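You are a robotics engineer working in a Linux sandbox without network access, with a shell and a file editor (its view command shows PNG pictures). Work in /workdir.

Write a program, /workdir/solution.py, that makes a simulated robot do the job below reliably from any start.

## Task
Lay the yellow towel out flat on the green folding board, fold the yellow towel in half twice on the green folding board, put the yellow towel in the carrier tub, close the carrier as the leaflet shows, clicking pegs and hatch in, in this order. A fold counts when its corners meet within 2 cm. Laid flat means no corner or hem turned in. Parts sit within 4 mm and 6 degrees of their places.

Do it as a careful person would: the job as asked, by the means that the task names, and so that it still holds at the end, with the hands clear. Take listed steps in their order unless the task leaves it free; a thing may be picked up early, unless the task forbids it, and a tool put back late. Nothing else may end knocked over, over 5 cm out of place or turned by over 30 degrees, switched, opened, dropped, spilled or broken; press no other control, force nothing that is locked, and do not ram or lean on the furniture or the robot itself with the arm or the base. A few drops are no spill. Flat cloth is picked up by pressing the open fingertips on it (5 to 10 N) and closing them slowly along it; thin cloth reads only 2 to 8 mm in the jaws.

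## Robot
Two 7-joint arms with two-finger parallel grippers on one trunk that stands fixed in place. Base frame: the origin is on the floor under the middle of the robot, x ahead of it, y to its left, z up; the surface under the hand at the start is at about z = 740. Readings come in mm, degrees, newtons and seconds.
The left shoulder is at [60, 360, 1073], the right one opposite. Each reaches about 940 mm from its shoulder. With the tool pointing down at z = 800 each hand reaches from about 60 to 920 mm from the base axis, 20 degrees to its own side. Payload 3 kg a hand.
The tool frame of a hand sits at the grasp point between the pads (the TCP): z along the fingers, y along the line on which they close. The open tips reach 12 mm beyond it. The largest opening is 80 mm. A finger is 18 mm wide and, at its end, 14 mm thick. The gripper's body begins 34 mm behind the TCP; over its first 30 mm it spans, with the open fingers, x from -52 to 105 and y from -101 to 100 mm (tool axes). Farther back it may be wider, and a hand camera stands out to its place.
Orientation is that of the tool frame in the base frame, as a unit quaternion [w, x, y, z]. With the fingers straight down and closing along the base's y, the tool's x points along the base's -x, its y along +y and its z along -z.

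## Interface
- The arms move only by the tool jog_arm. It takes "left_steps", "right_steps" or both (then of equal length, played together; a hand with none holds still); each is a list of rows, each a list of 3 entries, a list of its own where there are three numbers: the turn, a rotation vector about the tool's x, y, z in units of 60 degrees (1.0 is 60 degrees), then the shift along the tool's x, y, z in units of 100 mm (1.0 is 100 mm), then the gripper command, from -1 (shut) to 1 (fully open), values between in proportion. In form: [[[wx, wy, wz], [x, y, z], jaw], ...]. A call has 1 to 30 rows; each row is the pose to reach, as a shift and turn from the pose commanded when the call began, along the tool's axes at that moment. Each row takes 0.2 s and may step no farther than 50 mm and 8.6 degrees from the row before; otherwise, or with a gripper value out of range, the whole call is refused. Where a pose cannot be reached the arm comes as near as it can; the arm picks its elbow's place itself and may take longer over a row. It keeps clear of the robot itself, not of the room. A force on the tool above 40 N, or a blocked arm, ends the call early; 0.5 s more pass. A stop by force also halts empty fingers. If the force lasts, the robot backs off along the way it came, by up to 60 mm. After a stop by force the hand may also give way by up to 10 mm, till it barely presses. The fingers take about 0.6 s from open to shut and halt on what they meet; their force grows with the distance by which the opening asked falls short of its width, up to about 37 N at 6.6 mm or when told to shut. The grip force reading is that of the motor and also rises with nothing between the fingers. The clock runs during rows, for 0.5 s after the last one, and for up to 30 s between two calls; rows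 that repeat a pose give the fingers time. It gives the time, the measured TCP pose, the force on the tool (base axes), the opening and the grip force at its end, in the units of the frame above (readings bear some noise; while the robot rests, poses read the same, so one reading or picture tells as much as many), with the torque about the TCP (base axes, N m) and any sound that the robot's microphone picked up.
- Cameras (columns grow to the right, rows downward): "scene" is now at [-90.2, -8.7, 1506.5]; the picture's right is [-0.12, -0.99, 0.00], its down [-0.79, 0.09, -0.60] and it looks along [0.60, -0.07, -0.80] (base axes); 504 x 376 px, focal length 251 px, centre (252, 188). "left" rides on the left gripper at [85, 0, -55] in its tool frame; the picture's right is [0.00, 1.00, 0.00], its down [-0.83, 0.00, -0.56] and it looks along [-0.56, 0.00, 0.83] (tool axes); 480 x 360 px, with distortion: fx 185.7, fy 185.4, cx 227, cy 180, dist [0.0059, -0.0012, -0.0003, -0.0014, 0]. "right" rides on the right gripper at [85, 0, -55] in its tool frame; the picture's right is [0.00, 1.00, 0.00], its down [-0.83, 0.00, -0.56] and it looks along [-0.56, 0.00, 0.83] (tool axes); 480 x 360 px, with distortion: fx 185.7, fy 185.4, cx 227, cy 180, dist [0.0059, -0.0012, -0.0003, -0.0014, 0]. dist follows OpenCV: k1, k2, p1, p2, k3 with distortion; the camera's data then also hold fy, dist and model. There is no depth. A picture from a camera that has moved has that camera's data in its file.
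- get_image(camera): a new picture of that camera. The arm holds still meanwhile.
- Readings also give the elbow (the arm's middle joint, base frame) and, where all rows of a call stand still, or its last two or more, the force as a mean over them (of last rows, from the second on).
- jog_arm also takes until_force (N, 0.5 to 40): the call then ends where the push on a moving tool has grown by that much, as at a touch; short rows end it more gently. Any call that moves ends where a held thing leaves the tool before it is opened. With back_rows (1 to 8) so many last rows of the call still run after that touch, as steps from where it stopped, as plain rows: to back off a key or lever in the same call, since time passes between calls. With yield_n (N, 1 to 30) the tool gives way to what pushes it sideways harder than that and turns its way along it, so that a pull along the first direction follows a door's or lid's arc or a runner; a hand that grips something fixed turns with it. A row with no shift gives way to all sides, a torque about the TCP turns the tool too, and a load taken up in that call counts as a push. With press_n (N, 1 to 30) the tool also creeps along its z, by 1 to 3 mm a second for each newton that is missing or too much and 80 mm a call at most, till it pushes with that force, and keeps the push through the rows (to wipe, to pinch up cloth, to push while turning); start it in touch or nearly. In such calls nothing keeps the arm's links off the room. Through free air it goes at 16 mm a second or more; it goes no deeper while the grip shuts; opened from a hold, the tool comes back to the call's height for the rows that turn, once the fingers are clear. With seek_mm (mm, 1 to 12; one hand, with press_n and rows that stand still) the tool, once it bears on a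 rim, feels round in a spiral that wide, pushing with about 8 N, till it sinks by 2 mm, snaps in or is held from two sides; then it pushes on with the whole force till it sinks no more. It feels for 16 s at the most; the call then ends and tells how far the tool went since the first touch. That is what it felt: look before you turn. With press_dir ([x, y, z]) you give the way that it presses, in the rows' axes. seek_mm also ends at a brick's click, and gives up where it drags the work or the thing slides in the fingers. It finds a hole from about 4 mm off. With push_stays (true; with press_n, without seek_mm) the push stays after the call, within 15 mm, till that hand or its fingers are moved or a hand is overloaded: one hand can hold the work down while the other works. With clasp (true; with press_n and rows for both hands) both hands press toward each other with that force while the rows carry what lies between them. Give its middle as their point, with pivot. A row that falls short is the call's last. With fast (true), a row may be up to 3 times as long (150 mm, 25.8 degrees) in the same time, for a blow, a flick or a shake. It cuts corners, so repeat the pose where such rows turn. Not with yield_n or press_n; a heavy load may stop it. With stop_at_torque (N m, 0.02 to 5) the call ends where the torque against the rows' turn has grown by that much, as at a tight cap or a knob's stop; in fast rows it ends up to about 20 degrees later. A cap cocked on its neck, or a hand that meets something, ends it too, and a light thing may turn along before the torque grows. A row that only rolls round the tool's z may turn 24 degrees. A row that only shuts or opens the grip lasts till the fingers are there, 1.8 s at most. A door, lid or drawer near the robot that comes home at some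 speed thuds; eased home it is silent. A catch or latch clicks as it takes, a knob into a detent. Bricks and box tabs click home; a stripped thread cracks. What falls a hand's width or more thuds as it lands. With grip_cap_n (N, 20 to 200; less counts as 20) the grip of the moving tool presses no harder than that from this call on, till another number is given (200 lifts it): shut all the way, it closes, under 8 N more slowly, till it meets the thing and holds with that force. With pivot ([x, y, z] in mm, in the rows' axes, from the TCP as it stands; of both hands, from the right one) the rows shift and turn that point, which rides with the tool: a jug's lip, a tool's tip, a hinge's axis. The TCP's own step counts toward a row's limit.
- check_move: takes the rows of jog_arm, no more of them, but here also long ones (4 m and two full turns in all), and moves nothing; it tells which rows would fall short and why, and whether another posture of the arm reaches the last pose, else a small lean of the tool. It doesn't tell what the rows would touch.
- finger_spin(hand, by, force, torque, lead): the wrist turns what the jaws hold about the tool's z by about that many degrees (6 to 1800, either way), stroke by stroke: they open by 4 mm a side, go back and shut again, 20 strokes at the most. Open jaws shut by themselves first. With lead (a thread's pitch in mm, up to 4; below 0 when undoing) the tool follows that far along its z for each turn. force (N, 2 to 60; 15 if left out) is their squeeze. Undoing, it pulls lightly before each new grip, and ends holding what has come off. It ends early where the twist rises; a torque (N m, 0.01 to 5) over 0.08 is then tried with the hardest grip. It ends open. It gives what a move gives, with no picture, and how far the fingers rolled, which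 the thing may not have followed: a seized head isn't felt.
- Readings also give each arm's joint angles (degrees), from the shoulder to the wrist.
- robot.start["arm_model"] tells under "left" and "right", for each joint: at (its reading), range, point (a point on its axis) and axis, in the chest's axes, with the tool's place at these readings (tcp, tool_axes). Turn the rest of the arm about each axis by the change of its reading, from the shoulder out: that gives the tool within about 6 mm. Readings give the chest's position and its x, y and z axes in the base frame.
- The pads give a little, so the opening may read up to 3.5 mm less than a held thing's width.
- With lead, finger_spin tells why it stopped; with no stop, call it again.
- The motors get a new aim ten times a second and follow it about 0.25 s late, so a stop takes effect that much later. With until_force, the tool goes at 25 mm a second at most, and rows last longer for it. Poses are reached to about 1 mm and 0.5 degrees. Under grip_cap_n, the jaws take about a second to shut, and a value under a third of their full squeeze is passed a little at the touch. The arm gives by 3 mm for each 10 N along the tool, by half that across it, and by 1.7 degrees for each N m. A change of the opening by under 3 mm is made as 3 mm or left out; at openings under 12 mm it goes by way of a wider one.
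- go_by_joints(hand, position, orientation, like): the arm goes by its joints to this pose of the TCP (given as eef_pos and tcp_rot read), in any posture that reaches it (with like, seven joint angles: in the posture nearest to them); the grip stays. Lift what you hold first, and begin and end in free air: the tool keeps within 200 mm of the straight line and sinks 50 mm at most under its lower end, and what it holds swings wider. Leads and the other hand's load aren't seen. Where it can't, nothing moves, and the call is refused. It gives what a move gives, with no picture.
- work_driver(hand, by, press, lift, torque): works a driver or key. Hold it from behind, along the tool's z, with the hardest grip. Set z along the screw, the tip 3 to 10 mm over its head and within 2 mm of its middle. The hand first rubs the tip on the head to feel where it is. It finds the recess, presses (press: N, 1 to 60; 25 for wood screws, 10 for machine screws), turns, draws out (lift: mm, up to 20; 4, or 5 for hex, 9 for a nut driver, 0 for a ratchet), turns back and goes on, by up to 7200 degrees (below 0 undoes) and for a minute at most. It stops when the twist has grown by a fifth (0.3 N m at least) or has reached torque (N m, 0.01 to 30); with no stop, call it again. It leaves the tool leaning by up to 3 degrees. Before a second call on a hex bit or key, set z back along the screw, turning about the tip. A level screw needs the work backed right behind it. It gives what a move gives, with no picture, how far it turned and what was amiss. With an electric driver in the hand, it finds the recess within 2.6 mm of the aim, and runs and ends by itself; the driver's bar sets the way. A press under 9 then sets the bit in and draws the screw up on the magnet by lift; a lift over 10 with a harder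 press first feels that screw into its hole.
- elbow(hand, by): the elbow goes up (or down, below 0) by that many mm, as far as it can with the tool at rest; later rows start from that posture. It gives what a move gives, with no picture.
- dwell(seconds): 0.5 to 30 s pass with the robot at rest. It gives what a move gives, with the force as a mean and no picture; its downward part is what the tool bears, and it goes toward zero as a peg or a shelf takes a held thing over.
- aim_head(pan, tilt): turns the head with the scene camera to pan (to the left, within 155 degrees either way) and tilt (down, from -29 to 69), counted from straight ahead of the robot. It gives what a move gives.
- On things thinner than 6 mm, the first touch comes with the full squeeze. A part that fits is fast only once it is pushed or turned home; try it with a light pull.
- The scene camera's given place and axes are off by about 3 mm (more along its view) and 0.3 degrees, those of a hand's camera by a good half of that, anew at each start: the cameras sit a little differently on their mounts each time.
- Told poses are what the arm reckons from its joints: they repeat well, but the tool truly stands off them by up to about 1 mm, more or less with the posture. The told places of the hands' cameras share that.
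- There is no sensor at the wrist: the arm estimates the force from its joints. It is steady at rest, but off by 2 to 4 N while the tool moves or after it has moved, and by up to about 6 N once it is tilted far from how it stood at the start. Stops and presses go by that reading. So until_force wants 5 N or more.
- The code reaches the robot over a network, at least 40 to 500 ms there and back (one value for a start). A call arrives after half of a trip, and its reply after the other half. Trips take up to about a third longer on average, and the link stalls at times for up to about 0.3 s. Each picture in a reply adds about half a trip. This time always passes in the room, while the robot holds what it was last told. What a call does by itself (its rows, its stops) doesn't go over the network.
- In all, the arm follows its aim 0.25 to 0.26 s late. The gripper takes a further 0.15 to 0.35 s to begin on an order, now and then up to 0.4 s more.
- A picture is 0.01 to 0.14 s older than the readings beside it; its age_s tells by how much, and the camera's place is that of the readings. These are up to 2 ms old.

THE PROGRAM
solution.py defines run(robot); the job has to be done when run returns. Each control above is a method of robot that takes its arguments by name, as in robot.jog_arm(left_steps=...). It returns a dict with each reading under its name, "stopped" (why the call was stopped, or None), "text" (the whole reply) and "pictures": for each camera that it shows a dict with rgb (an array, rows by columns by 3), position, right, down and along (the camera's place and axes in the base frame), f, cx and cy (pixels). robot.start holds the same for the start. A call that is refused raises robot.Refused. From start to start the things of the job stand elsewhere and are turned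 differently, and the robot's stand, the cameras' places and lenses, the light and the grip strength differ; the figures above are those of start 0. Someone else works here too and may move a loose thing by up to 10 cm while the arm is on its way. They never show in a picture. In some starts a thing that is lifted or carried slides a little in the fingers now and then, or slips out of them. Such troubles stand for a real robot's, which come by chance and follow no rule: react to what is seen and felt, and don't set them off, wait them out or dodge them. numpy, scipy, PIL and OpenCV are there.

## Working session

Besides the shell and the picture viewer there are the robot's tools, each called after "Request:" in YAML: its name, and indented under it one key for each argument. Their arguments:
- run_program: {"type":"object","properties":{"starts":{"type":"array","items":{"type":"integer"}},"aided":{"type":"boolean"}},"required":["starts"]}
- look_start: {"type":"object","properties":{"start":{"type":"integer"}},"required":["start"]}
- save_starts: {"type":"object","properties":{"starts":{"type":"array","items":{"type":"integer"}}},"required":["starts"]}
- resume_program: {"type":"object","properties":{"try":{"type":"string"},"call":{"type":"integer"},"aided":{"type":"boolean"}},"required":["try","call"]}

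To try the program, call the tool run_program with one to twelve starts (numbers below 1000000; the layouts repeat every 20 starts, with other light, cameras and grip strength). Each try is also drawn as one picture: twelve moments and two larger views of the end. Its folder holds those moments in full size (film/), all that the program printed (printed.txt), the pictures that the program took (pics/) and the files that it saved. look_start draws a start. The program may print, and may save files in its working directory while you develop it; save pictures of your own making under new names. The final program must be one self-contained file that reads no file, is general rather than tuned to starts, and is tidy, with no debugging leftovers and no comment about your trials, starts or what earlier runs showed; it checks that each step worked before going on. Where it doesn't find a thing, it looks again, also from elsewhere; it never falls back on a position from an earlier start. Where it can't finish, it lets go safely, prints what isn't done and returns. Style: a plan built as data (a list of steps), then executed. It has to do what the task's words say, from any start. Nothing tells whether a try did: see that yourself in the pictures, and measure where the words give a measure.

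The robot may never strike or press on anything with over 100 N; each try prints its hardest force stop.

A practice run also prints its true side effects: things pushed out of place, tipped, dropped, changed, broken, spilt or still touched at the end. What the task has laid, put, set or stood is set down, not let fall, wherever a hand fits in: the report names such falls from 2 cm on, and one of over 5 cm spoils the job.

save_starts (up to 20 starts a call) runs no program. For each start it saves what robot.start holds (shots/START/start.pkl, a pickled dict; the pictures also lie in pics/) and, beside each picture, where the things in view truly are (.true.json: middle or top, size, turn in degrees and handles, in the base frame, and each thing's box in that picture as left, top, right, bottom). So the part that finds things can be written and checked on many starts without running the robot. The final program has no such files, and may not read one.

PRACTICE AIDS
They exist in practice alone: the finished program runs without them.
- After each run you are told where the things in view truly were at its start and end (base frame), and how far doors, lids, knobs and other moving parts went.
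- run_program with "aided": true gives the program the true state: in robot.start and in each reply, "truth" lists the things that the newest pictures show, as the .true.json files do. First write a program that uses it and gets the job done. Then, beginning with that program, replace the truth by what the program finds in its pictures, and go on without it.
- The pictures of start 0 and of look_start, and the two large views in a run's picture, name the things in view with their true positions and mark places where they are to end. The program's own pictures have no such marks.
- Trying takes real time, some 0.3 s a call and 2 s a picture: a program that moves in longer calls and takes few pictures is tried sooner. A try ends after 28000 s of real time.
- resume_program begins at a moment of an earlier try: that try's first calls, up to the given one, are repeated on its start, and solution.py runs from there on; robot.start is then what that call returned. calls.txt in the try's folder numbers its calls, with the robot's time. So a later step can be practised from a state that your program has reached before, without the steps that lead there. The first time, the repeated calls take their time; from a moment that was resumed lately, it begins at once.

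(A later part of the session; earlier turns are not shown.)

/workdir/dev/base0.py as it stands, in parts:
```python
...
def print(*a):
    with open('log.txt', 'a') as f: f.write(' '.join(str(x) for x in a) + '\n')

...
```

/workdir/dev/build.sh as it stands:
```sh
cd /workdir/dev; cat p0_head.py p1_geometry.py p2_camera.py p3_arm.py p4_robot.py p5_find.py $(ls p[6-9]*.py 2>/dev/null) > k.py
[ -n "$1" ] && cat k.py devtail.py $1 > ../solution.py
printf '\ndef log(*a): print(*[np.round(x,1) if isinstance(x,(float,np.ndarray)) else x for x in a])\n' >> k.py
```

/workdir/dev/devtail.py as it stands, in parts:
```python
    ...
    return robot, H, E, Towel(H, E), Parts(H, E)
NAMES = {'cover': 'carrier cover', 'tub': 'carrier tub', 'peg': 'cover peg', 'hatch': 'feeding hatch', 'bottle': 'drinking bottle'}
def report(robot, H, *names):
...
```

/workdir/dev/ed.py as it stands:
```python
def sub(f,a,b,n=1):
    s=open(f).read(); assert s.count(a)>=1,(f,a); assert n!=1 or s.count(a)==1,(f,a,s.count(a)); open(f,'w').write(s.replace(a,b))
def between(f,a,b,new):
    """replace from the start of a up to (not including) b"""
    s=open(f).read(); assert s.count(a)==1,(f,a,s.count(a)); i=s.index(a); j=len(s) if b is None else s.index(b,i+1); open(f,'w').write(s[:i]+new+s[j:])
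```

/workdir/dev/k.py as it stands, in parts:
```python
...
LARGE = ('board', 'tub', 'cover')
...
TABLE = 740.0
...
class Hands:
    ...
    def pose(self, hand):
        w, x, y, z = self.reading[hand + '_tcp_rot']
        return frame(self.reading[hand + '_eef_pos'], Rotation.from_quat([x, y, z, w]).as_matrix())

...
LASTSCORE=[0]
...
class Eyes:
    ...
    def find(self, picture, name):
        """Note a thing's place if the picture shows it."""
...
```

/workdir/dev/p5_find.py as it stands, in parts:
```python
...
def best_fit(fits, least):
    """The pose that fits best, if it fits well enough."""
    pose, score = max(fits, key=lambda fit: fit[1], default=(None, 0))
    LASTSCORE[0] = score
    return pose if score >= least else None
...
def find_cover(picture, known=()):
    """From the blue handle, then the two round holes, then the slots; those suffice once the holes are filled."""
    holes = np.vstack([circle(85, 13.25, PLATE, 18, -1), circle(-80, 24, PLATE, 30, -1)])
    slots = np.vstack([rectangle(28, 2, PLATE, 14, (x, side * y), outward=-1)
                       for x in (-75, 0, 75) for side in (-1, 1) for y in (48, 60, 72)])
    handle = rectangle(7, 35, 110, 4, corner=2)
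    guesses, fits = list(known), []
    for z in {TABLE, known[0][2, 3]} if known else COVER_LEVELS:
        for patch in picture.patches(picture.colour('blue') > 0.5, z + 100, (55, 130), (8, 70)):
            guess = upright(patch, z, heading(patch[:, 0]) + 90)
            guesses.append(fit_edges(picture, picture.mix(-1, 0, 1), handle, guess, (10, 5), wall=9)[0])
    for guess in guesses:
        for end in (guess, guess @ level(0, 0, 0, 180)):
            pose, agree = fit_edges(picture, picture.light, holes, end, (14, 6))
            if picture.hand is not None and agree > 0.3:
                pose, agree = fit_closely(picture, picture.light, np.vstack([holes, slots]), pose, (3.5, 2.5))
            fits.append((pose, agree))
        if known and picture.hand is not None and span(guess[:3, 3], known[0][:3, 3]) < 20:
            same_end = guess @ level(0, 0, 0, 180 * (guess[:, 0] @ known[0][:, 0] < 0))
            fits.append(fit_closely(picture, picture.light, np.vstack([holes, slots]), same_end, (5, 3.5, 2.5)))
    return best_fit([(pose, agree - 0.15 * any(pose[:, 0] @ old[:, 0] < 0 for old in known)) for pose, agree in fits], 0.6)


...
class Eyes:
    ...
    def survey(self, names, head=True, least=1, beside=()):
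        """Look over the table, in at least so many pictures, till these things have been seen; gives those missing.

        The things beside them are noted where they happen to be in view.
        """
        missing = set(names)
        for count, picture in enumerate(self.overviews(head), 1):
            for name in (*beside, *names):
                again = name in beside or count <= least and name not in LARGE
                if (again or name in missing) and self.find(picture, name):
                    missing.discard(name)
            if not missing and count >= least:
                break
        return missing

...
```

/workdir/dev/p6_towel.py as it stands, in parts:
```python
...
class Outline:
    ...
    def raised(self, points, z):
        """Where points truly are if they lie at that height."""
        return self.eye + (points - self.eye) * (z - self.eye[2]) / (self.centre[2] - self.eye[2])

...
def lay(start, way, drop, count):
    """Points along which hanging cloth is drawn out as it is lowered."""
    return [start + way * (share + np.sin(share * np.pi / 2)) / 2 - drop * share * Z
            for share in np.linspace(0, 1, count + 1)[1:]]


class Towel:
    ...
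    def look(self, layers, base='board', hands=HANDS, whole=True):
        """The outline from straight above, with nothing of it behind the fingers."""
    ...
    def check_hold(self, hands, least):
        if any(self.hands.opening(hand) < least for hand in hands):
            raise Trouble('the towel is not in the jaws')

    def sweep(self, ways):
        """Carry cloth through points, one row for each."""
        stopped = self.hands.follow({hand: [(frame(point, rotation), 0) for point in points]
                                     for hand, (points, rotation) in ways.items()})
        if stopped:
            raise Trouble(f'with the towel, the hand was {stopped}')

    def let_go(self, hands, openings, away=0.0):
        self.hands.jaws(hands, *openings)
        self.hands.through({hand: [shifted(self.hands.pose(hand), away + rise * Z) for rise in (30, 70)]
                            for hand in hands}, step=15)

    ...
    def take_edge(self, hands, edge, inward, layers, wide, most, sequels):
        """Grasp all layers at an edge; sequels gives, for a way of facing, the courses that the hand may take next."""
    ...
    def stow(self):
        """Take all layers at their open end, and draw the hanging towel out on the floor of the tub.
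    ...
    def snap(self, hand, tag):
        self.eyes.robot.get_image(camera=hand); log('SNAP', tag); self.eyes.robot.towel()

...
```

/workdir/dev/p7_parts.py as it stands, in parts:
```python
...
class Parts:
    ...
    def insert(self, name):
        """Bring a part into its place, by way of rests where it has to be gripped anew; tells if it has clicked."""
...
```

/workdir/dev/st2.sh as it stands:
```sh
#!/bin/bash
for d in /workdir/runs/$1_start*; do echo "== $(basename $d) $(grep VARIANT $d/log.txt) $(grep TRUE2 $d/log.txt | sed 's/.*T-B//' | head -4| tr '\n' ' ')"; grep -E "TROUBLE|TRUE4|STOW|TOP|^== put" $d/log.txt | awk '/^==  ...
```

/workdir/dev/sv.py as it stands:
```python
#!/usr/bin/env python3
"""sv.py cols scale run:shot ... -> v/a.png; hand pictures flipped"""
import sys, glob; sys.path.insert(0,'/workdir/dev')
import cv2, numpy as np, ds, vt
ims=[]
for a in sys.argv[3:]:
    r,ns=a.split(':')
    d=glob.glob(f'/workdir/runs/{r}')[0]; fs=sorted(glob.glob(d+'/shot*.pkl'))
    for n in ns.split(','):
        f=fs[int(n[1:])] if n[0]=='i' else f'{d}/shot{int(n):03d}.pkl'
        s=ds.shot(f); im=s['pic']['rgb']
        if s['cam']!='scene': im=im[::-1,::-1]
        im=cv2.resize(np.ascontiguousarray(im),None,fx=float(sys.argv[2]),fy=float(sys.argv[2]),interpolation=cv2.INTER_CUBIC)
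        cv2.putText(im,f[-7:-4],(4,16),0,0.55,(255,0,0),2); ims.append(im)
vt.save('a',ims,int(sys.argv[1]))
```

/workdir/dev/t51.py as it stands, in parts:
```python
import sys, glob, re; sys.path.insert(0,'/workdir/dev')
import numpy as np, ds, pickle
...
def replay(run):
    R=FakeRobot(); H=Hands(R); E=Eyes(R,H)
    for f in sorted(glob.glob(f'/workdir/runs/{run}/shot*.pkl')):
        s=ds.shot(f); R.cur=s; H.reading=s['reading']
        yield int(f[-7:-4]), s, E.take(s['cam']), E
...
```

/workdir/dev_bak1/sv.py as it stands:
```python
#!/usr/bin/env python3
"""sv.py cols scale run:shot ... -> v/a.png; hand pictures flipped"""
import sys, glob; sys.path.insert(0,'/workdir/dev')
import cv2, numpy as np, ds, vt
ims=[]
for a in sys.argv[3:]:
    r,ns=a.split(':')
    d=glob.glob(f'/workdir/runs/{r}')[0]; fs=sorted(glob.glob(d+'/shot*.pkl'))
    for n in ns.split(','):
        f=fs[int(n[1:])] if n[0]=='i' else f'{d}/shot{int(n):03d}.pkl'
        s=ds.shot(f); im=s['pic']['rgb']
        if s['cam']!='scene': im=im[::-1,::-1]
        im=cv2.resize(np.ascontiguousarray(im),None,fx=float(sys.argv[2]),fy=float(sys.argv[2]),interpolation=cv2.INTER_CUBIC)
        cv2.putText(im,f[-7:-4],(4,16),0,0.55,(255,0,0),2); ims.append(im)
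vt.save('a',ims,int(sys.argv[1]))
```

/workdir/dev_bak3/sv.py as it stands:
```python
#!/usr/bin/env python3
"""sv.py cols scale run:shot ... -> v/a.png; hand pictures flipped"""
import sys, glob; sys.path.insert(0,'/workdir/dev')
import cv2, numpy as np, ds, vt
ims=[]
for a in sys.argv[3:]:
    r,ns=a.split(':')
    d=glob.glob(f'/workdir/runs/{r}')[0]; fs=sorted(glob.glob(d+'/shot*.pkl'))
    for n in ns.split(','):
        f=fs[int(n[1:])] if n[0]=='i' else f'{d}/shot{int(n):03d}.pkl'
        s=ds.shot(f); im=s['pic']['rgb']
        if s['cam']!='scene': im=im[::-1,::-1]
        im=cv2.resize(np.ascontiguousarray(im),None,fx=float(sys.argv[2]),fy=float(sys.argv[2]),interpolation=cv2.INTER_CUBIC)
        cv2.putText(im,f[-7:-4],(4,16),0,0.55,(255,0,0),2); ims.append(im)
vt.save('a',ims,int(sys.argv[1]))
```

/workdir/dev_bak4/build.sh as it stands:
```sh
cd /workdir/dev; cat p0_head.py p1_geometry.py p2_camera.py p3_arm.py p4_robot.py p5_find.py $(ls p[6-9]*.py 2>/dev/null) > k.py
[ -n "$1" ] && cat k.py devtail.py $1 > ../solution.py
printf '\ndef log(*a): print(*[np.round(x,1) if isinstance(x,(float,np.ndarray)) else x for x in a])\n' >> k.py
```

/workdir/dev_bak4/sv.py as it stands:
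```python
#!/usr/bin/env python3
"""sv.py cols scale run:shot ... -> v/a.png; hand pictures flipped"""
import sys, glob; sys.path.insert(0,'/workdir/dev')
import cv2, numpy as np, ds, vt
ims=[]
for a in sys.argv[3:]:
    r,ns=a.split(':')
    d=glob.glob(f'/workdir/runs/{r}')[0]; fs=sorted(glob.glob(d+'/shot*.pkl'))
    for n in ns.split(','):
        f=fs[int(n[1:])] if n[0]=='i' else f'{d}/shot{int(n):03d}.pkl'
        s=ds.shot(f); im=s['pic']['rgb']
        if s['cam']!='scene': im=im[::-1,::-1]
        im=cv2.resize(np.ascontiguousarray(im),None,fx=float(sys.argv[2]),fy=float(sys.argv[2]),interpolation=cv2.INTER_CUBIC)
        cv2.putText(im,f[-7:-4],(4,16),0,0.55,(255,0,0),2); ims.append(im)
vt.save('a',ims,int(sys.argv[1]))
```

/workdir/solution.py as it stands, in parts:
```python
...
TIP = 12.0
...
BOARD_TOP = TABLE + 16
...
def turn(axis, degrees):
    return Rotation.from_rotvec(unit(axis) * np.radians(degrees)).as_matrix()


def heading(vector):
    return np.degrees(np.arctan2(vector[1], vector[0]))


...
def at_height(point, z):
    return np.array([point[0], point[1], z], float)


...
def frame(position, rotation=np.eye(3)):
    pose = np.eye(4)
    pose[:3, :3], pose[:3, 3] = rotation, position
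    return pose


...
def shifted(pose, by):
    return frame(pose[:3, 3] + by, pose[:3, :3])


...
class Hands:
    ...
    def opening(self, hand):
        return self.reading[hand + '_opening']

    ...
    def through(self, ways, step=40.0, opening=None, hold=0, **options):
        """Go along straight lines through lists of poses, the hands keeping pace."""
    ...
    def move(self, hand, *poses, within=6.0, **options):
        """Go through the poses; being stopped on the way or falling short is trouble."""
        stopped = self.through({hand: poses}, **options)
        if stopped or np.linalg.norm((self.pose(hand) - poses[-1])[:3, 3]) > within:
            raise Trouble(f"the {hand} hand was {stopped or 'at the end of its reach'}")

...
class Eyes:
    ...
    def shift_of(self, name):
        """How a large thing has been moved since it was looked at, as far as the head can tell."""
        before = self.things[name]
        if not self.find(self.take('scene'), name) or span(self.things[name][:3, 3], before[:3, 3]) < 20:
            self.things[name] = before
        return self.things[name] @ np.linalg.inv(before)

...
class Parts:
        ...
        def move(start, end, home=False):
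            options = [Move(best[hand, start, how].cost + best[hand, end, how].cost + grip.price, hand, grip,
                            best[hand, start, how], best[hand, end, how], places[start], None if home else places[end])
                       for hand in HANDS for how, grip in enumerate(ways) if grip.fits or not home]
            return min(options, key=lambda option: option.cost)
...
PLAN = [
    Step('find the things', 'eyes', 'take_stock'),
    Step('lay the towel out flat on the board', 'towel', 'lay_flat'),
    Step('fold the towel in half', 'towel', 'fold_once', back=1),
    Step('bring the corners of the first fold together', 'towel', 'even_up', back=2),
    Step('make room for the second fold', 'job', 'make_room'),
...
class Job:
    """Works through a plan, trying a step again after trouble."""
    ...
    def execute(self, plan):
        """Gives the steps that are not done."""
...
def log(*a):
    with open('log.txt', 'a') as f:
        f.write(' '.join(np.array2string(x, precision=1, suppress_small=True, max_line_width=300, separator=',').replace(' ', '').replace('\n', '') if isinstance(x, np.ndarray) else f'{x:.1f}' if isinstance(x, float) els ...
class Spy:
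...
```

```bash
cd /workdir/dev; cat > t68.py <<'E'
import sys; sys.path.insert(0,'/workdir/dev')
from t51 import *
for run in sorted(glob.glob('/workdir/runs/0[34]*_start*')):
    run=run.split('/')[-1]
    for n,s,pic,E in replay(run):
        if s['cam']=='scene' and n<10 and s['truth']:
            T={t['name']:t for t in s['truth'] or [] if 'centre' in t}
            out=[]
            for name in ['leaflet', *LARGE]:
                ok=E.find(pic,name)
                tn={'cover':'carrier cover','tub':'carrier tub'}.get(name)
                if tn and ok and tn in T: out.append((name,(E.things[name][:2,3]-T[tn]['centre'][:2]).round().astype(int).tolist(),int(E.things[name][2,3]),round(k.LASTSCORE[0],2)))
                elif tn: out.append((name,ok))
            print(run,out)
        break
E
python3 t68.py | awk '{print}' | cut -c1-150 | grep -v "740, [0-9.]*), ('cover', \[[-0-9, ]*\], 740" ; python3 t68.py | wc -l
```

```text
030_start0 [('tub', True), ('cover', [2, -3], 740, 0.98)]
031_start0 [('tub', True), ('cover', [2, -3], 740, 1.0)]
032_start3 [('tub', True), ('cover', [-14, 14], 756, 1.0)]
033_start0 [('tub', True), ('cover', [-11, 7], 756, 1.0)]
033_start15 [('tub', True), ('cover', [-2, 0], 740, 0.94)]
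033_start19 [('tub', True), ('cover', [8, 6], 740, 1.0)]
033_start2 [('tub', True), ('cover', [-2, 11], 740, 0.94)]
033_start3 [('tub', True), ('cover', [-14, 13], 756, 1.0)]
033_start8 [('tub', True), ('cover', [5, 4], 740, 1.0)]
034_start40 [('tub', True), ('cover', [8, 0], 740, 1.0)]
034_start41 [('tub', True), ('cover', [0, 7], 740, 0.96)]
034_start42 [('tub', True), ('cover', [-5, 4], 740, 1.0)]
034_start43 [('tub', True), ('cover', [9, -1], 740, 0.79)]
034_start45 [('tub', True), ('cover', [1, 3], 740, 0.81)]
034_start46 [('tub', True), ('cover', [-3, 5], 756, 0.98)]
034_start47 [('tub', True), ('cover', [-9, 7], 740, 1.0)]
034_start48 [('tub', True), ('cover', [0, 5], 740, 0.98)]
034_start49 [('tub', True), ('cover', [8, -4], 740, 0.94)]
034_start50 [('tub', True), ('cover', [-2, 8], 740, 1.0)]
034_start51 [('tub', True), ('cover', [-7, 3], 740, 1.0)]
034_start64 [('tub', True), ('cover', [-2, 0], 740, 1.0)]
036_start40 [('tub', True), ('cover', [8, 0], 740, 1.0)]
036_start41 [('tub', True), ('cover', [0, 7], 740, 0.96)]
036_start42 [('tub', True), ('cover', [-5, 5], 740, 1.0)]
036_start43 [('tub', True), ('cover', [9, -1], 740, 0.79)]
036_start44 [('tub', True), ('cover', [1, -1], 740, 1.0)]
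036_start45 [('tub', True), ('cover', [-15, 11], 756, 0.81)]
036_start52 [('tub', True), ('cover', [1, 1], 740, 1.0)]
036_start53 [('tub', True), ('cover', [0, 1], 740, 1.0)]
036_start54 [('tub', True), ('cover', [-1, -2], 740, 0.94)]
037_start40 [('tub', True), ('cover', [8, 0], 740, 1.0)]
037_start42 [('tub', True), ('cover', [-5, 5], 740, 1.0)]
037_start45 [('tub', True), ('cover', [1, 3], 740, 0.81)]
037_start47 [('tub', True), ('cover', [-9, 7], 740, 1.0)]
037_start48 [('tub', True), ('cover', [0, 5], 740, 0.94)]
037_start49 [('tub', True), ('cover', [8, -4], 740, 0.92)]
037_start52 [('tub', True), ('cover', [1, 1], 740, 1.0)]
037_start53 [('tub', True), ('cover', [0, 1], 740, 1.0)]
037_start55 [('tub', True), ('cover', [8, 3], 740, 1.0)]
037_start56 [('tub', True), ('cover', [-2, 5], 740, 1.0)]
037_start57 [('tub', True), ('cover', [3, 3], 740, 0.92)]
037_start58 [('tub', True), ('cover', [0, 3], 740, 0.92)]
038_start40 [('tub', True), ('cover', [8, 0], 740, 1.0)]
038_start42 [('tub', True), ('cover', [-5, 4], 740, 1.0)]
038_start45 [('tub', True), ('cover', [1, 3], 740, 0.81)]
038_start47 [('tub', True), ('cover', [-9, 7], 740, 1.0)]
038_start48 [('tub', True), ('cover', [0, 5], 740, 0.94)]
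038_start49 [('tub', True), ('cover', [8, -4], 740, 0.96)]
038_start52 [('tub', True), ('cover', [1, 1], 740, 1.0)]
038_start53 [('tub', True), ('cover', [0, 1], 740, 1.0)]
038_start55 [('tub', True), ('cover', [8, 3], 740, 1.0)]
038_start56 [('tub', True), ('cover', [-2, 5], 740, 1.0)]
038_start57 [('tub', True), ('cover', [3, 3], 740, 0.92)]
038_start58 [('tub', True), ('cover', [0, 3], 740, 0.92)]
039_start40 [('tub', True), ('cover', [8, 0], 740, 1.0)]
039_start41 [('tub', True), ('cover', [0, 7], 740, 0.98)]
039_start42 [('tub', True), ('cover', [-5, 4], 740, 1.0)]
039_start43 [('tub', True), ('cover', [9, -1], 740, 0.79)]
039_start44 [('tub', True), ('cover', [1, -1], 740, 1.0)]
039_start45 [('tub', True), ('cover', [1, 3], 740, 0.81)]
039_start46 [('tub', True), ('cover', [12, -7], 740, 0.98)]
039_start47 [('tub', True), ('cover', [-9, 7], 740, 1.0)]
039_start48 [('tub', True), ('cover', [1, 5], 740, 0.98)]
039_start49 [('tub', True), ('cover', [8, -4], 740, 0.94)]
039_start50 [('tub', True), ('cover', [-2, 8], 740, 1.0)]
039_start51 [('tub', True), ('cover', [-7, 3], 740, 1.0)]
040_start60 [('tub', True), ('cover', [2, 0], 740, 1.0)]
040_start62 [('tub', True), ('cover', [-10, 6], 756, 1.0)]
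040_start67 [('tub', True), ('cover', [2, -1], 740, 0.9)]
040_start68 [('tub', True), ('cover', [-4, 4], 756, 1.0)]
040_start69 [('tub', True), ('cover', [1, 4], 740, 0.96)]
040_start71 [('tub', True), ('cover', [6, -5], 740, 0.96)]
040_start72 [('tub', True), ('cover', [0, 7], 740, 1.0)]
040_start73 [('tub', True), ('cover', [-3, -1], 740, 0.96)]
040_start74 [('tub', True), ('cover', [-2, 9], 756, 1.0)]
040_start77 [('tub', True), ('cover', [4, 0], 740, 0.9)]
040_start78 [('tub', True), ('cover', [2, 4], 740, 0.92)]
040_start85 [('tub', True), ('cover', [9, 7], 740, 1.0)]
78
```

```bash
cd /workdir/dev; python3 - <<'E'
from ed import *
sub('p5_find.py', '''    return best_fit([(pose, agree - 0.15 * any(pose[:, 0] @ old[:, 0] < 0 for old in known)) for pose, agree in fits], 0.6)''',
'''    doubts = [pose[:, 0] @ known[0][:, 0] < 0 if known else pose[2, 3] > TABLE + 8 for pose, _ in fits]
    return best_fit([(pose, agree - 0.15 * doubt) for (pose, agree), doubt in zip(fits, doubts)], 0.6)''')
E
sh build.sh; cat > t68.py <<'E'
import sys; sys.path.insert(0,'/workdir/dev')
from t51 import *
for run in sorted(glob.glob('/workdir/runs/03[679]*_start*')+glob.glob('/workdir/runs/040*_start*')):
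    run=run.split('/')[-1]; out=[]; T={}
    for i,(n,s,pic,E) in enumerate(replay(run)):
        if i==0 and s['cam']!='scene' or not s['truth']: break
        for t in s['truth'] or []:
            if 'centre' in t: T[t['name']]=t
        for name in ['leaflet', *LARGE]:
            ok=E.find(pic,name)
            tn={'cover':'carrier cover','tub':'carrier tub'}.get(name)
            if name=='cover' and ok and tn in T: out.append((s['cam'][0],(E.things[name][:2,3]-T[tn]['centre'][:2]).round().astype(int).tolist(),int(E.things[name][2,3]),round(k.LASTSCORE[0],2)))
        if i==2: break
    print(run,*out)
E
python3 t68.py | cut -c1-150
```

```text
036_start40 ('s', [8, 0], 740, np.float64(1.0)) ('r', [-1, 0], 740, np.float64(0.97))
036_start41 ('s', [0, 7], 740, np.float64(0.96)) ('r', [0, -1], 740, np.float64(1.0))
036_start42 ('s', [-5, 5], 740, np.float64(1.0)) ('l', [-6, -1], 740, np.float64(0.75)) ('r', [-1, 0], 740, np.float64(1.0))
036_start43 ('s', [9, -1], 740, np.float64(0.79)) ('r', [-1, -2], 740, np.float64(0.97))
036_start44 ('s', [1, -1], 740, np.float64(1.0)) ('r', [-2, -1], 740, np.float64(0.98))
036_start45 ('s', [1, 3], 740, np.float64(0.79)) ('r', [-1, -2], 740, np.float64(0.99))
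036_start52 ('s', [1, 1], 740, np.float64(1.0)) ('r', [-2, 0], 740, np.float64(1.0))
036_start53 ('s', [0, 1], 740, np.float64(1.0)) ('r', [-2, -1], 740, np.float64(1.0))
036_start54 ('s', [-1, -2], 740, np.float64(0.94)) ('r', [-1, 0], 740, np.float64(0.99))
037_start40 ('s', [8, 0], 740, np.float64(1.0)) ('r', [0, 0], 740, np.float64(0.98))
037_start42 ('s', [-5, 5], 740, np.float64(1.0)) ('r', [-1, 0], 740, np.float64(1.0))
037_start45 ('s', [1, 3], 740, np.float64(0.81)) ('r', [-1, -2], 740, np.float64(0.99))
037_start47 ('s', [-9, 7], 740, np.float64(1.0)) ('r', [-1, 0], 740, np.float64(0.95))
037_start48 ('s', [0, 5], 740, np.float64(0.94)) ('r', [-2, -1], 740, np.float64(0.99))
037_start49 ('s', [8, -4], 740, np.float64(0.92)) ('r', [-1, 1], 740, np.float64(0.96))
037_start52 ('s', [1, 1], 740, np.float64(1.0)) ('r', [-1, 0], 740, np.float64(1.0))
037_start53 ('s', [0, 1], 740, np.float64(1.0)) ('r', [-2, -1], 740, np.float64(1.0))
037_start55 ('s', [8, 3], 740, np.float64(1.0)) ('r', [0, -2], 740, np.float64(0.98))
037_start56 ('s', [-2, 5], 740, np.float64(1.0)) ('r', [0, 0], 740, np.float64(0.97))
037_start57 ('s', [3, 3], 740, np.float64(0.92)) ('r', [-1, -2], 740, np.float64(0.99))
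037_start58 ('s', [0, 3], 740, np.float64(0.92)) ('r', [-2, 0], 740, np.float64(0.97))
039_start40 ('s', [8, 0], 740, np.float64(1.0)) ('r', [0, 0], 740, np.float64(0.98))
039_start41 ('s', [0, 7], 740, np.float64(0.98)) ('r', [-1, 0], 740, np.float64(1.0))
039_start42 ('s', [-5, 4], 740, np.float64(1.0)) ('l', [2, -1], 740, np.float64(1.0)) ('r', [-2, 0], 740, np.float64(1.0))
039_start43 ('s', [9, -1], 740, np.float64(0.79)) ('r', [-1, -2], 740, np.float64(0.97))
039_start44 ('s', [1, -1], 740, np.float64(1.0)) ('r', [-2, -1], 740, np.float64(0.98))
039_start45 ('s', [1, 3], 740, np.float64(0.81)) ('r', [-1, -2], 740, np.float64(0.99))
039_start46 ('s', [12, -7], 740, np.float64(0.98)) ('r', [-1, -1], 740, np.float64(0.99))
039_start47 ('s', [-9, 7], 740, np.float64(1.0)) ('r', [-1, 0], 740, np.float64(0.95))
039_start48 ('s', [1, 5], 740, np.float64(0.98)) ('r', [-2, 0], 740, np.float64(1.0))
039_start49 ('s', [8, -4], 740, np.float64(0.94)) ('r', [-1, 1], 740, np.float64(0.96))
039_start50 ('s', [-2, 8], 740, np.float64(1.0)) ('r', [0, 0], 740, np.float64(1.0))
039_start51 ('s', [-7, 3], 740, np.float64(1.0)) ('r', [0, -1], 740, np.float64(0.98))
040_start60 ('s', [2, 0], 740, np.float64(1.0)) ('r', [-1, -1], 740, np.float64(0.98))
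040_start62 ('s', [5, 1], 740, np.float64(0.96)) ('l', [-1, 0], 740, np.float64(1.0)) ('r', [-1, 0], 740, np.float64(1.0))
040_start67 ('s', [2, -1], 740, np.float64(0.9)) ('r', [0, 0], 740, np.float64(0.95))
040_start68 ('s', [7, -2], 740, np.float64(0.94)) ('r', [-1, -1], 740, np.float64(1.0))
040_start69 ('s', [1, 4], 740, np.float64(0.96)) ('r', [0, -1], 740, np.float64(0.97))
040_start71 ('s', [6, -5], 740, np.float64(0.96)) ('r', [0, 1], 740, np.float64(0.99))
040_start72 ('s', [0, 7], 740, np.float64(1.0)) ('r', [-1, 1], 740, np.float64(0.99))
040_start73 ('s', [-3, -1], 740, np.float64(0.96)) ('r', [-1, -2], 740, np.float64(0.99))
040_start74 ('s', [11, 3], 740, np.float64(0.94)) ('r', [-1, -1], 740, np.float64(0.99))
040_start77 ('s', [4, 0], 740, np.float64(0.9)) ('r', [0, 0], 740, np.float64(0.98))
040_start78 ('s', [2, 4], 740, np.float64(0.92)) ('r', [0, -1], 740, np.float64(0.98))
040_start85 ('s', [9, 7], 740, np.float64(1.0)) ('r', [0, -1], 740, np.float64(0.99))
```

```bash
cd /workdir/dev; python3 - <<'E'
from ed import *
sub('p5_find.py', "again = name in beside or count <= least and name not in LARGE", "again = name in beside or count <= least and name not in ('board', 'tub')")
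E
sh build.sh; ./st2.sh 040 150 | head -120; for s in 60 68 72 73 77 69 85; do grep -B12 INTUB /workdir/runs/040_start$s/log.txt | grep picture | tail -1; done
```

```text
== 040_start60 VARIANT (0, 0.2, 62, 0)  [[-6,6],[-3,8]]  [[-1,9],[-1,10]] 
   BL [415,171,759] TL [-9,0,8] TR [3,4,13] BR [0,-8,19] GAP 12.6
   miss [-6.,1.,0.]
   BL [415,171,759] TL [-10,1,8] TR [-1,4,13] BR [-6,-7,19] GAP 12.1
   miss [3.7,-2.8,0.]
  --
STOW 96.1 [498.2,287.4,870.1] [498.,338.5,777.] left 14.0
   BL [435,166,761] TL [-5,-1,4] TR [-7,1,21] BR [-6,-7,26] GAP 9.2
   BL [484,163,947] TL [-1,-2,8] TR [3,0,25] BR [6,-6,28] GAP 8.5
   BL [527,306,911] TL [-2,0,11] TR [3,-6,29] BR [-7,-16,50] GAP 17.5
   BL [527,358,766] TL [-2,-1,8] TR [4,-6,25] BR [-7,-20,46] GAP 21.2
   BL [522,378,747] TL [5,4,5] TR [22,-10,25] BR [13,-14,34] GAP 24.2
== 040_start62 VARIANT (0, 0.2, 62, 40) 
TROUBLE Trouble('there is no room to work at [590. -51. 817.]') 
TROUBLE Trouble('there is no room to work at [591. -51. 817.]') 
TROUBLE Trouble('there is no room to work at [590. -51. 817.]') 
TROUBLE Trouble('there is no room to work at [590. -51. 817.]') 
TROUBLE Trouble('the bottle is no longer where it was') 
TROUBLE Trouble('the bottle is no longer where it was') 
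TROUBLE Trouble('the bottle is no longer where it was') 
TROUBLE Trouble('the bottle is no longer where it was') 
== 040_start67 VARIANT (0, 0.32, 62, 40)  [[-9,5],[-3,6]]  [[-5,8],[0,11]] 
   BL [462,293,759] TL [-12,-4,6] TR [1,5,12] BR [-3,-9,18] GAP 15.8
   miss [-1.8,2.1,0.]
  --
STOW 93.9 [573.8,392.4,867.9] [573.7,441.3,777.] left 9.7
   BL [466,275,766] TL [-6,-7,5] TR [-1,12,9] BR [19,4,40] GAP 27.3
   BL [519,279,953] TL [1,-5,13] TR [13,7,14] BR [52,-7,15] GAP 52.5
   BL [620,407,904] TL [4,2,33] TR [11,-8,36] BR [-5,-46,31] GAP 48.8
   BL [614,470,787] TL [5,-7,-1] TR [15,-15,4] BR [-2,-54,19] GAP 54.0
   BL [600,507,756] TL [0,13,41] TR [26,-34,18] BR [21,-44,37] GAP 60.7
== 040_start68 VARIANT (0, 0.2, 62, 0)  [[-6,6],[-4,8]]  [[0,10],[-2,12]] 
   BL [430,289,759] TL [-7,2,9] TR [2,0,14] BR [1,-8,19] GAP 12.8
   miss [-4.3,1.2,0.]
  --
STOW 96.6 [497.9,390.2,870.6] [497.8,441.7,777.] left 12.4
   BL [458,284,763] TL [-5,1,5] TR [-8,-4,13] BR [-6,-5,38] GAP 8.9
   BL [506,282,946] TL [-2,0,8] TR [-2,-7,14] BR [10,-4,40] GAP 12.6
   BL [527,402,915] TL [3,1,9] TR [-5,1,15] BR [-7,-8,40] GAP 13.5
   BL [527,453,765] TL [3,2,10] TR [-5,1,16] BR [-7,-8,40] GAP 14.1
   BL [519,486,747] TL [13,-1,5] TR [11,-7,16] BR [11,-16,29] GAP 19.4
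TROUBLE Trouble('the cover is not in the jaws as it should be') 
TROUBLE Trouble('the left hand finds no way to [297. 428. 857.]') 
TROUBLE Trouble('the peg near is no longer where it was') 
TROUBLE Trouble('the left hand finds no way to [297. 428. 857.]') 
TROUBLE Trouble('the left hand finds no way to [297. 428. 857.]') 
== 040_start69 VARIANT (0, 0.32, 62, 0)  [[-12,1],[-1,7]]  [[-4,7],[1,11]] 
   BL [427,147,759] TL [-7,2,9] TR [1,-1,14] BR [-3,-10,18] GAP 12.6
   miss [-1.3,0.2,0.]
  --
STOW 96.5 [478.1,238.8,870.5] [478.,290.3,777.] right 12.6
   BL [434,135,767] TL [-6,0,8] TR [5,3,20] BR [15,0,39] GAP 21.0
   BL [488,134,959] TL [-2,1,7] TR [9,2,13] BR [28,-1,31] GAP 30.1
   BL [523,267,925] TL [2,4,7] TR [3,-6,12] BR [0,-27,34] GAP 31.1
   BL [522,319,775] TL [3,3,6] TR [3,-6,11] BR [1,-26,30] GAP 29.1
   BL [537,308,763] TL [7,8,6] TR [2,7,12] BR [-5,7,18] GAP 12.0
TROUBLE Trouble('the bottle has moved') 
== 040_start71 VARIANT (0, 0.32, 62, 40)  [[-6,7],[-2,10]]  [[-1,9],[1,11]] 
   BL [450,195,759] TL [-7,1,7] TR [6,6,13] BR [1,-5,19] GAP 13.9
   miss [-4.,-1.4,0.]
  --
STOW 97.9 [523.4,287.6,871.9] [523.3,340.6,777.] left 11.9
   BL [460,181,761] TL [-6,-2,1] TR [0,10,20] BR [22,0,50] GAP 28.1
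   BL [509,176,969] TL [2,-5,9] TR [14,8,10] BR [60,-2,7] GAP 60.0
   BL [563,324,936] TL [6,-18,9] TR [15,-36,12] BR [4,-66,9] GAP 66.1
   BL [563,376,761] TL [0,-5,24] TR [11,-11,31] BR [7,-33,52] GAP 33.7
   BL [573,363,747] TL [11,2,16] TR [16,-10,25] BR [6,-9,32] GAP 18.9
== 040_start72 VARIANT (0, 0.2, 62, 0)  [[-11,2],[-4,7]]  [[-1,7],[-2,12]] 
   BL [511,242,759] TL [-10,0,13] TR [-3,4,16] BR [-5,-6,20] GAP 10.2
   miss [-2.2,0.6,0.]
  --
STOW 97.4 [647.3,340.5,871.4] [647.3,392.9,777.] left 12.2
   BL [536,237,764] TL [-5,0,5] TR [-11,-1,18] BR [-3,-5,40] GAP 11.0
   BL [583,231,945] TL [0,1,10] TR [-1,0,24] BR [14,-5,42] GAP 15.8
   BL [678,356,915] TL [-1,1,9] TR [1,1,23] BR [0,-15,41] GAP 16.0
   BL [676,410,768] TL [1,-1,7] TR [4,-1,19] BR [3,-16,37] GAP 16.3
   BL [668,444,753] TL [3,8,4] TR [5,9,11] BR [-4,8,18] GAP 10.3
TROUBLE Trouble('the bottle has moved') 
TROUBLE Trouble('the bottle has moved') 
TROUBLE Trouble('the bottle has moved') 
TROUBLE Trouble('the bottle has moved') 
== 040_start73 VARIANT (0, 0.32, 62, 0)  [[-3,8],[-1,10]]  [[3,11],[0,12]] 
   BL [422,196,759] TL [-3,2,6] TR [5,6,12] BR [2,-5,18] GAP 11.4
   miss [-0.3,1.9,0.]
  --
STOW 96.1 [477.9,291.2,870.1] [477.6,342.3,777.] left 12.2
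   BL [435,182,767] TL [-4,2,5] TR [-2,8,20] BR [18,0,45] GAP 22.1
   BL [487,181,954] TL [-1,2,6] TR [5,8,18] BR [33,0,37] GAP 34.1
   BL [520,316,919] TL [0,2,9] TR [6,-4,18] BR [-6,-45,40] GAP 47.4
   BL [517,367,770] TL [2,2,7] TR [8,-4,16] BR [-5,-47,39] GAP 49.5
   BL [531,361,766] TL [1,14,6] TR [8,2,13] BR [-3,3,20] GAP 14.0
== 040_start74 VARIANT (0, 0.2, 62, 40)  [[-8,6],[-4,9]]  [[-1,9],[-2,12]] 
   BL [480,294,759] TL [-8,0,6] TR [-1,9,11] BR [-4,-3,18] GAP 12.4
   miss [1.,-0.4,0.]
  --
STOW 96.4 [602.2,388.6,870.4] [602.,439.9,777.] left 12.4
   BL [505,291,761] TL [-3,-2,5] TR [-13,1,18] BR [-7,-1,38] GAP 13.0
   BL [540,286,954] TL [10,-1,5] TR [17,5,17] BR [40,-2,25] GAP 40.0
   BL [622,414,928] TL [3,-12,3] TR [10,-19,16] BR [3,-41,22] GAP 41.1
   BL [621,460,773] TL [6,-9,4] TR [13,-7,17] BR [7,-22,35] GAP 23.1
   BL [623,492,781] TL [4,5,9] TR [7,-1,16] BR [-5,-6,22] GAP 14.2
TROUBLE Trouble('the bottle is not in its place') 
TROUBLE Trouble('the bottle does not go in') 
TROUBLE Trouble('the left hand finds no way to [465. 429. 963.]') 
TROUBLE Trouble('the left hand finds no way to [464. 429. 963.]') 
== 040_start77 VARIANT (0, 0.32, 62, 0)  [[-12,7],[-6,10]]  [[-7,9],[-4,11]] 
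   BL [420,200,759] TL [-13,0,5] TR [-6,3,12] BR [-8,-8,19] GAP 13.0
   miss [-2.,-2.1,0.]
  --
STOW 100.4 [475.3,286.9,874.4] [475.2,342.2,777.] left 10.9
   BL [424,184,764] TL [-10,-3,2] TR [-5,7,16] BR [11,3,39] GAP 21.8
   BL [453,173,944] TL [17,10,17] TR [23,17,26] BR [54,12,45] GAP 55.3
   BL [512,328,911] TL [-4,-3,23] TR [1,-4,27] BR [10,-45,50] GAP 46.1
   BL [515,355,749] TL [-3,21,27] TR [3,18,34] BR [5,-26,57] GAP 47.7
   BL [519,350,749] TL [8,28,-2] TR [18,15,14] BR [14,9,27] GAP 29.1
TROUBLE Trouble('the peg near is no longer where it was') 
TROUBLE Trouble('the peg near is no longer where it was') 
TROUBLE Trouble('the peg near is no longer where it was') 
TROUBLE Trouble('the peg near is no longer where it was') 
== 040_start78 VARIANT (0, 0.2, 62, 40)  [[-7,8],[-3,7]]  [[0,11],[-2,11]] 
#189 picture left
#183 picture left
#188 picture left
#174 picture left
#159 picture left
#160 picture left
#160 picture left
```

```bash
cd /workdir/dev; python3 sv.py 4 0.9 040_start60:189 040_start68:183 040_start72:188 040_start73:174 040_start77:159 040_start69:160 040_start85:160 $(for s in 74; do echo 040_start$s:$(grep -B12 INTUB /workdir/runs/040_start$s/log.txt | grep picture | tail -1 | sed 's/#//; s/ .*//'); done); grep -n SNAP -B1 /workdir/runs/040_start60/log.txt | grep picture
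```

```text
231-#174 picture left
235-#176 picture left
244-#181 picture left
```

View /workdir/v/a.png

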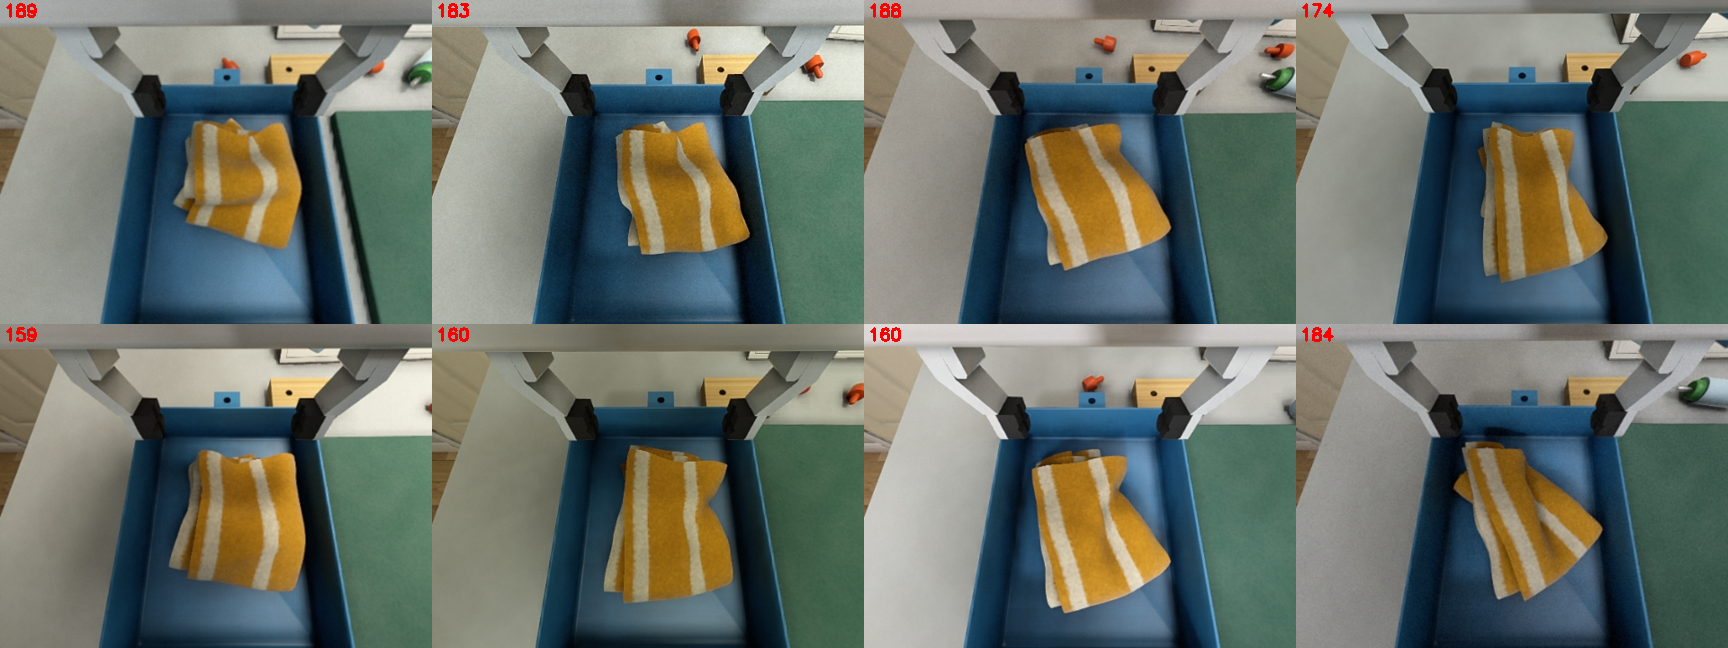

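```bash
cd /workdir/dev; cat d9.py; python3 - <<'E'
from ed import *
between('p6_towel.py', '    def stow(self):', '    def snap(self', '''    def stow(self):
        """Take all layers near their open corner, and draw the hanging towel out on the floor of the tub."""
        hands, tub = self.hands, self.eyes.look('tub')
        shape = self.look(4)
        share, wide, pats = VARIANT
        inward, edge = shape.ahead, shape.along(0, share)
        edge = edge + ((shape.rim - edge)[np.abs((shape.rim - edge) @ shape.left) < 12] @ inward).min() * inward
        edge = shape.raised(edge, BOARD_TOP + 12)
        held = at_height(edge + (wide - 18) * inward, TABLE + 37)
        hang = ((shape.corners - held) @ inward).max() + 8
        lifted = held + 0.5 * hang * inward + (hang + 90) * Z

        def sequels(rotation):
            for spin in (-90, 90):
                quarter = turn(Z, heading(tub[:, 0]) + spin - heading(inward))
                end = at_height(tub[:3, 3] + quarter @ (held - shape.centre + 8 * inward), held[2])
                top = at_height(end + (hang - 45) * quarter @ inward, TABLE + TIP + 22 + hang)
                yield [frame(lifted, rotation), frame(top + 60 * Z, quarter @ rotation), frame(end + 50 * Z, quarter @ rotation)]

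        hand, rotation, course = self.take_edge(HANDS, edge, inward, 4, wide, 20, sequels)
        lifted, top, end = (shifted(pose, -lift * Z) for pose, lift in zip(course, (0, 60, 50)))
        log('STOW', hang, top[:3, 3], end[:3, 3], hand, hands.opening(hand)); self.snap(hand, 'shut')
        start = hands.pose(hand)[:3, 3]
        hands.move(hand, *(frame(start + (lifted[:3, 3] - start) * [along, along, up], rotation)
                           for along, up in ((0.05, 0.13), (0.43, 0.4), (0.8, 0.65), (1, 1))), step=12, within=15)
        self.check_hold([hand], 5)
        hands.move(hand, shifted(top, 60 * Z), step=20, hold=3, within=15)
        change = self.eyes.shift_of('tub')
        log('SHIFT', change[:2, 3])
        top, end = change @ top, change @ end
        hands.move(hand, shifted(top, 60 * Z), top, step=12, within=15)
        first, last = top[:3, 3], end[:3, 3]
        touched = first + 0.25 * at_height(last - first, 0) - 0.2 * hang * Z
        points = [*np.linspace(first, touched, 6)[1:], *lay(touched, at_height(last - touched, 0), (touched - last)[2], 14)]
        self.sweep({hand: (points, end[:3, :3])})
        self.snap(hand, 'laid')
        self.let_go([hand], (25, 35, 45, 55, 60, 60))
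        self.snap(hand, 'free')
        for out, aside in pats:
            spot = shifted(end, end[:3, :3] @ rotation.T @ (aside * shape.left - out * inward) - 5 * Z)
            hands.move(hand, shifted(spot, 45 * Z), opening=0, hold=3)
            hands.through({hand: [spot]}, step=4, hold=2, until_force=7)
            hands.through({hand: [shifted(spot, 45 * Z)]}, step=12)
            self.snap(hand, 'pat')
        self.place = self.things['tub'][:3, 3]

''')
E
cat > d9.py <<'E'
def run(robot):
    import os; global VARIANT
    n = int(os.getcwd().split('start')[-1].split('/')[0])
    VARIANT = ((0.2, 62, ((0, 0), (18, 15))), (0.28, 62, ((0, 0), (18, 25))), (0.2, 62, ((15, 10), (-10, 0))), (0.14, 62, ((0, 0), (18, 5))))[n % 4]; log('VARIANT', VARIANT)
    robot = Spy(robot); job = Job(robot)
    left = job.execute(PLAN[:9])
    log('END', robot.n, robot.last['time'], [s.words for s in left])
    print(len(left), 'steps left')
E
sh build.sh d9.py; python3 -c "import ast;ast.parse(open('../solution.py').read())"
```

```text
def run(robot):
    import os; global VARIANT
    n = int(os.getcwd().split('start')[-1].split('/')[0])
    VARIANT = ((0, 0.5, 62, 0), (2, 0.5, 62, 0), (0, 0.5, 78, 0), (2, 0.5, 78, 0))[n % 4]; log('VARIANT', VARIANT)
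    robot = Spy(robot); job = Job(robot)
    left = job.execute(PLAN[:9])
    log('END', robot.n, robot.last['time'], [s.words for s in left])
```

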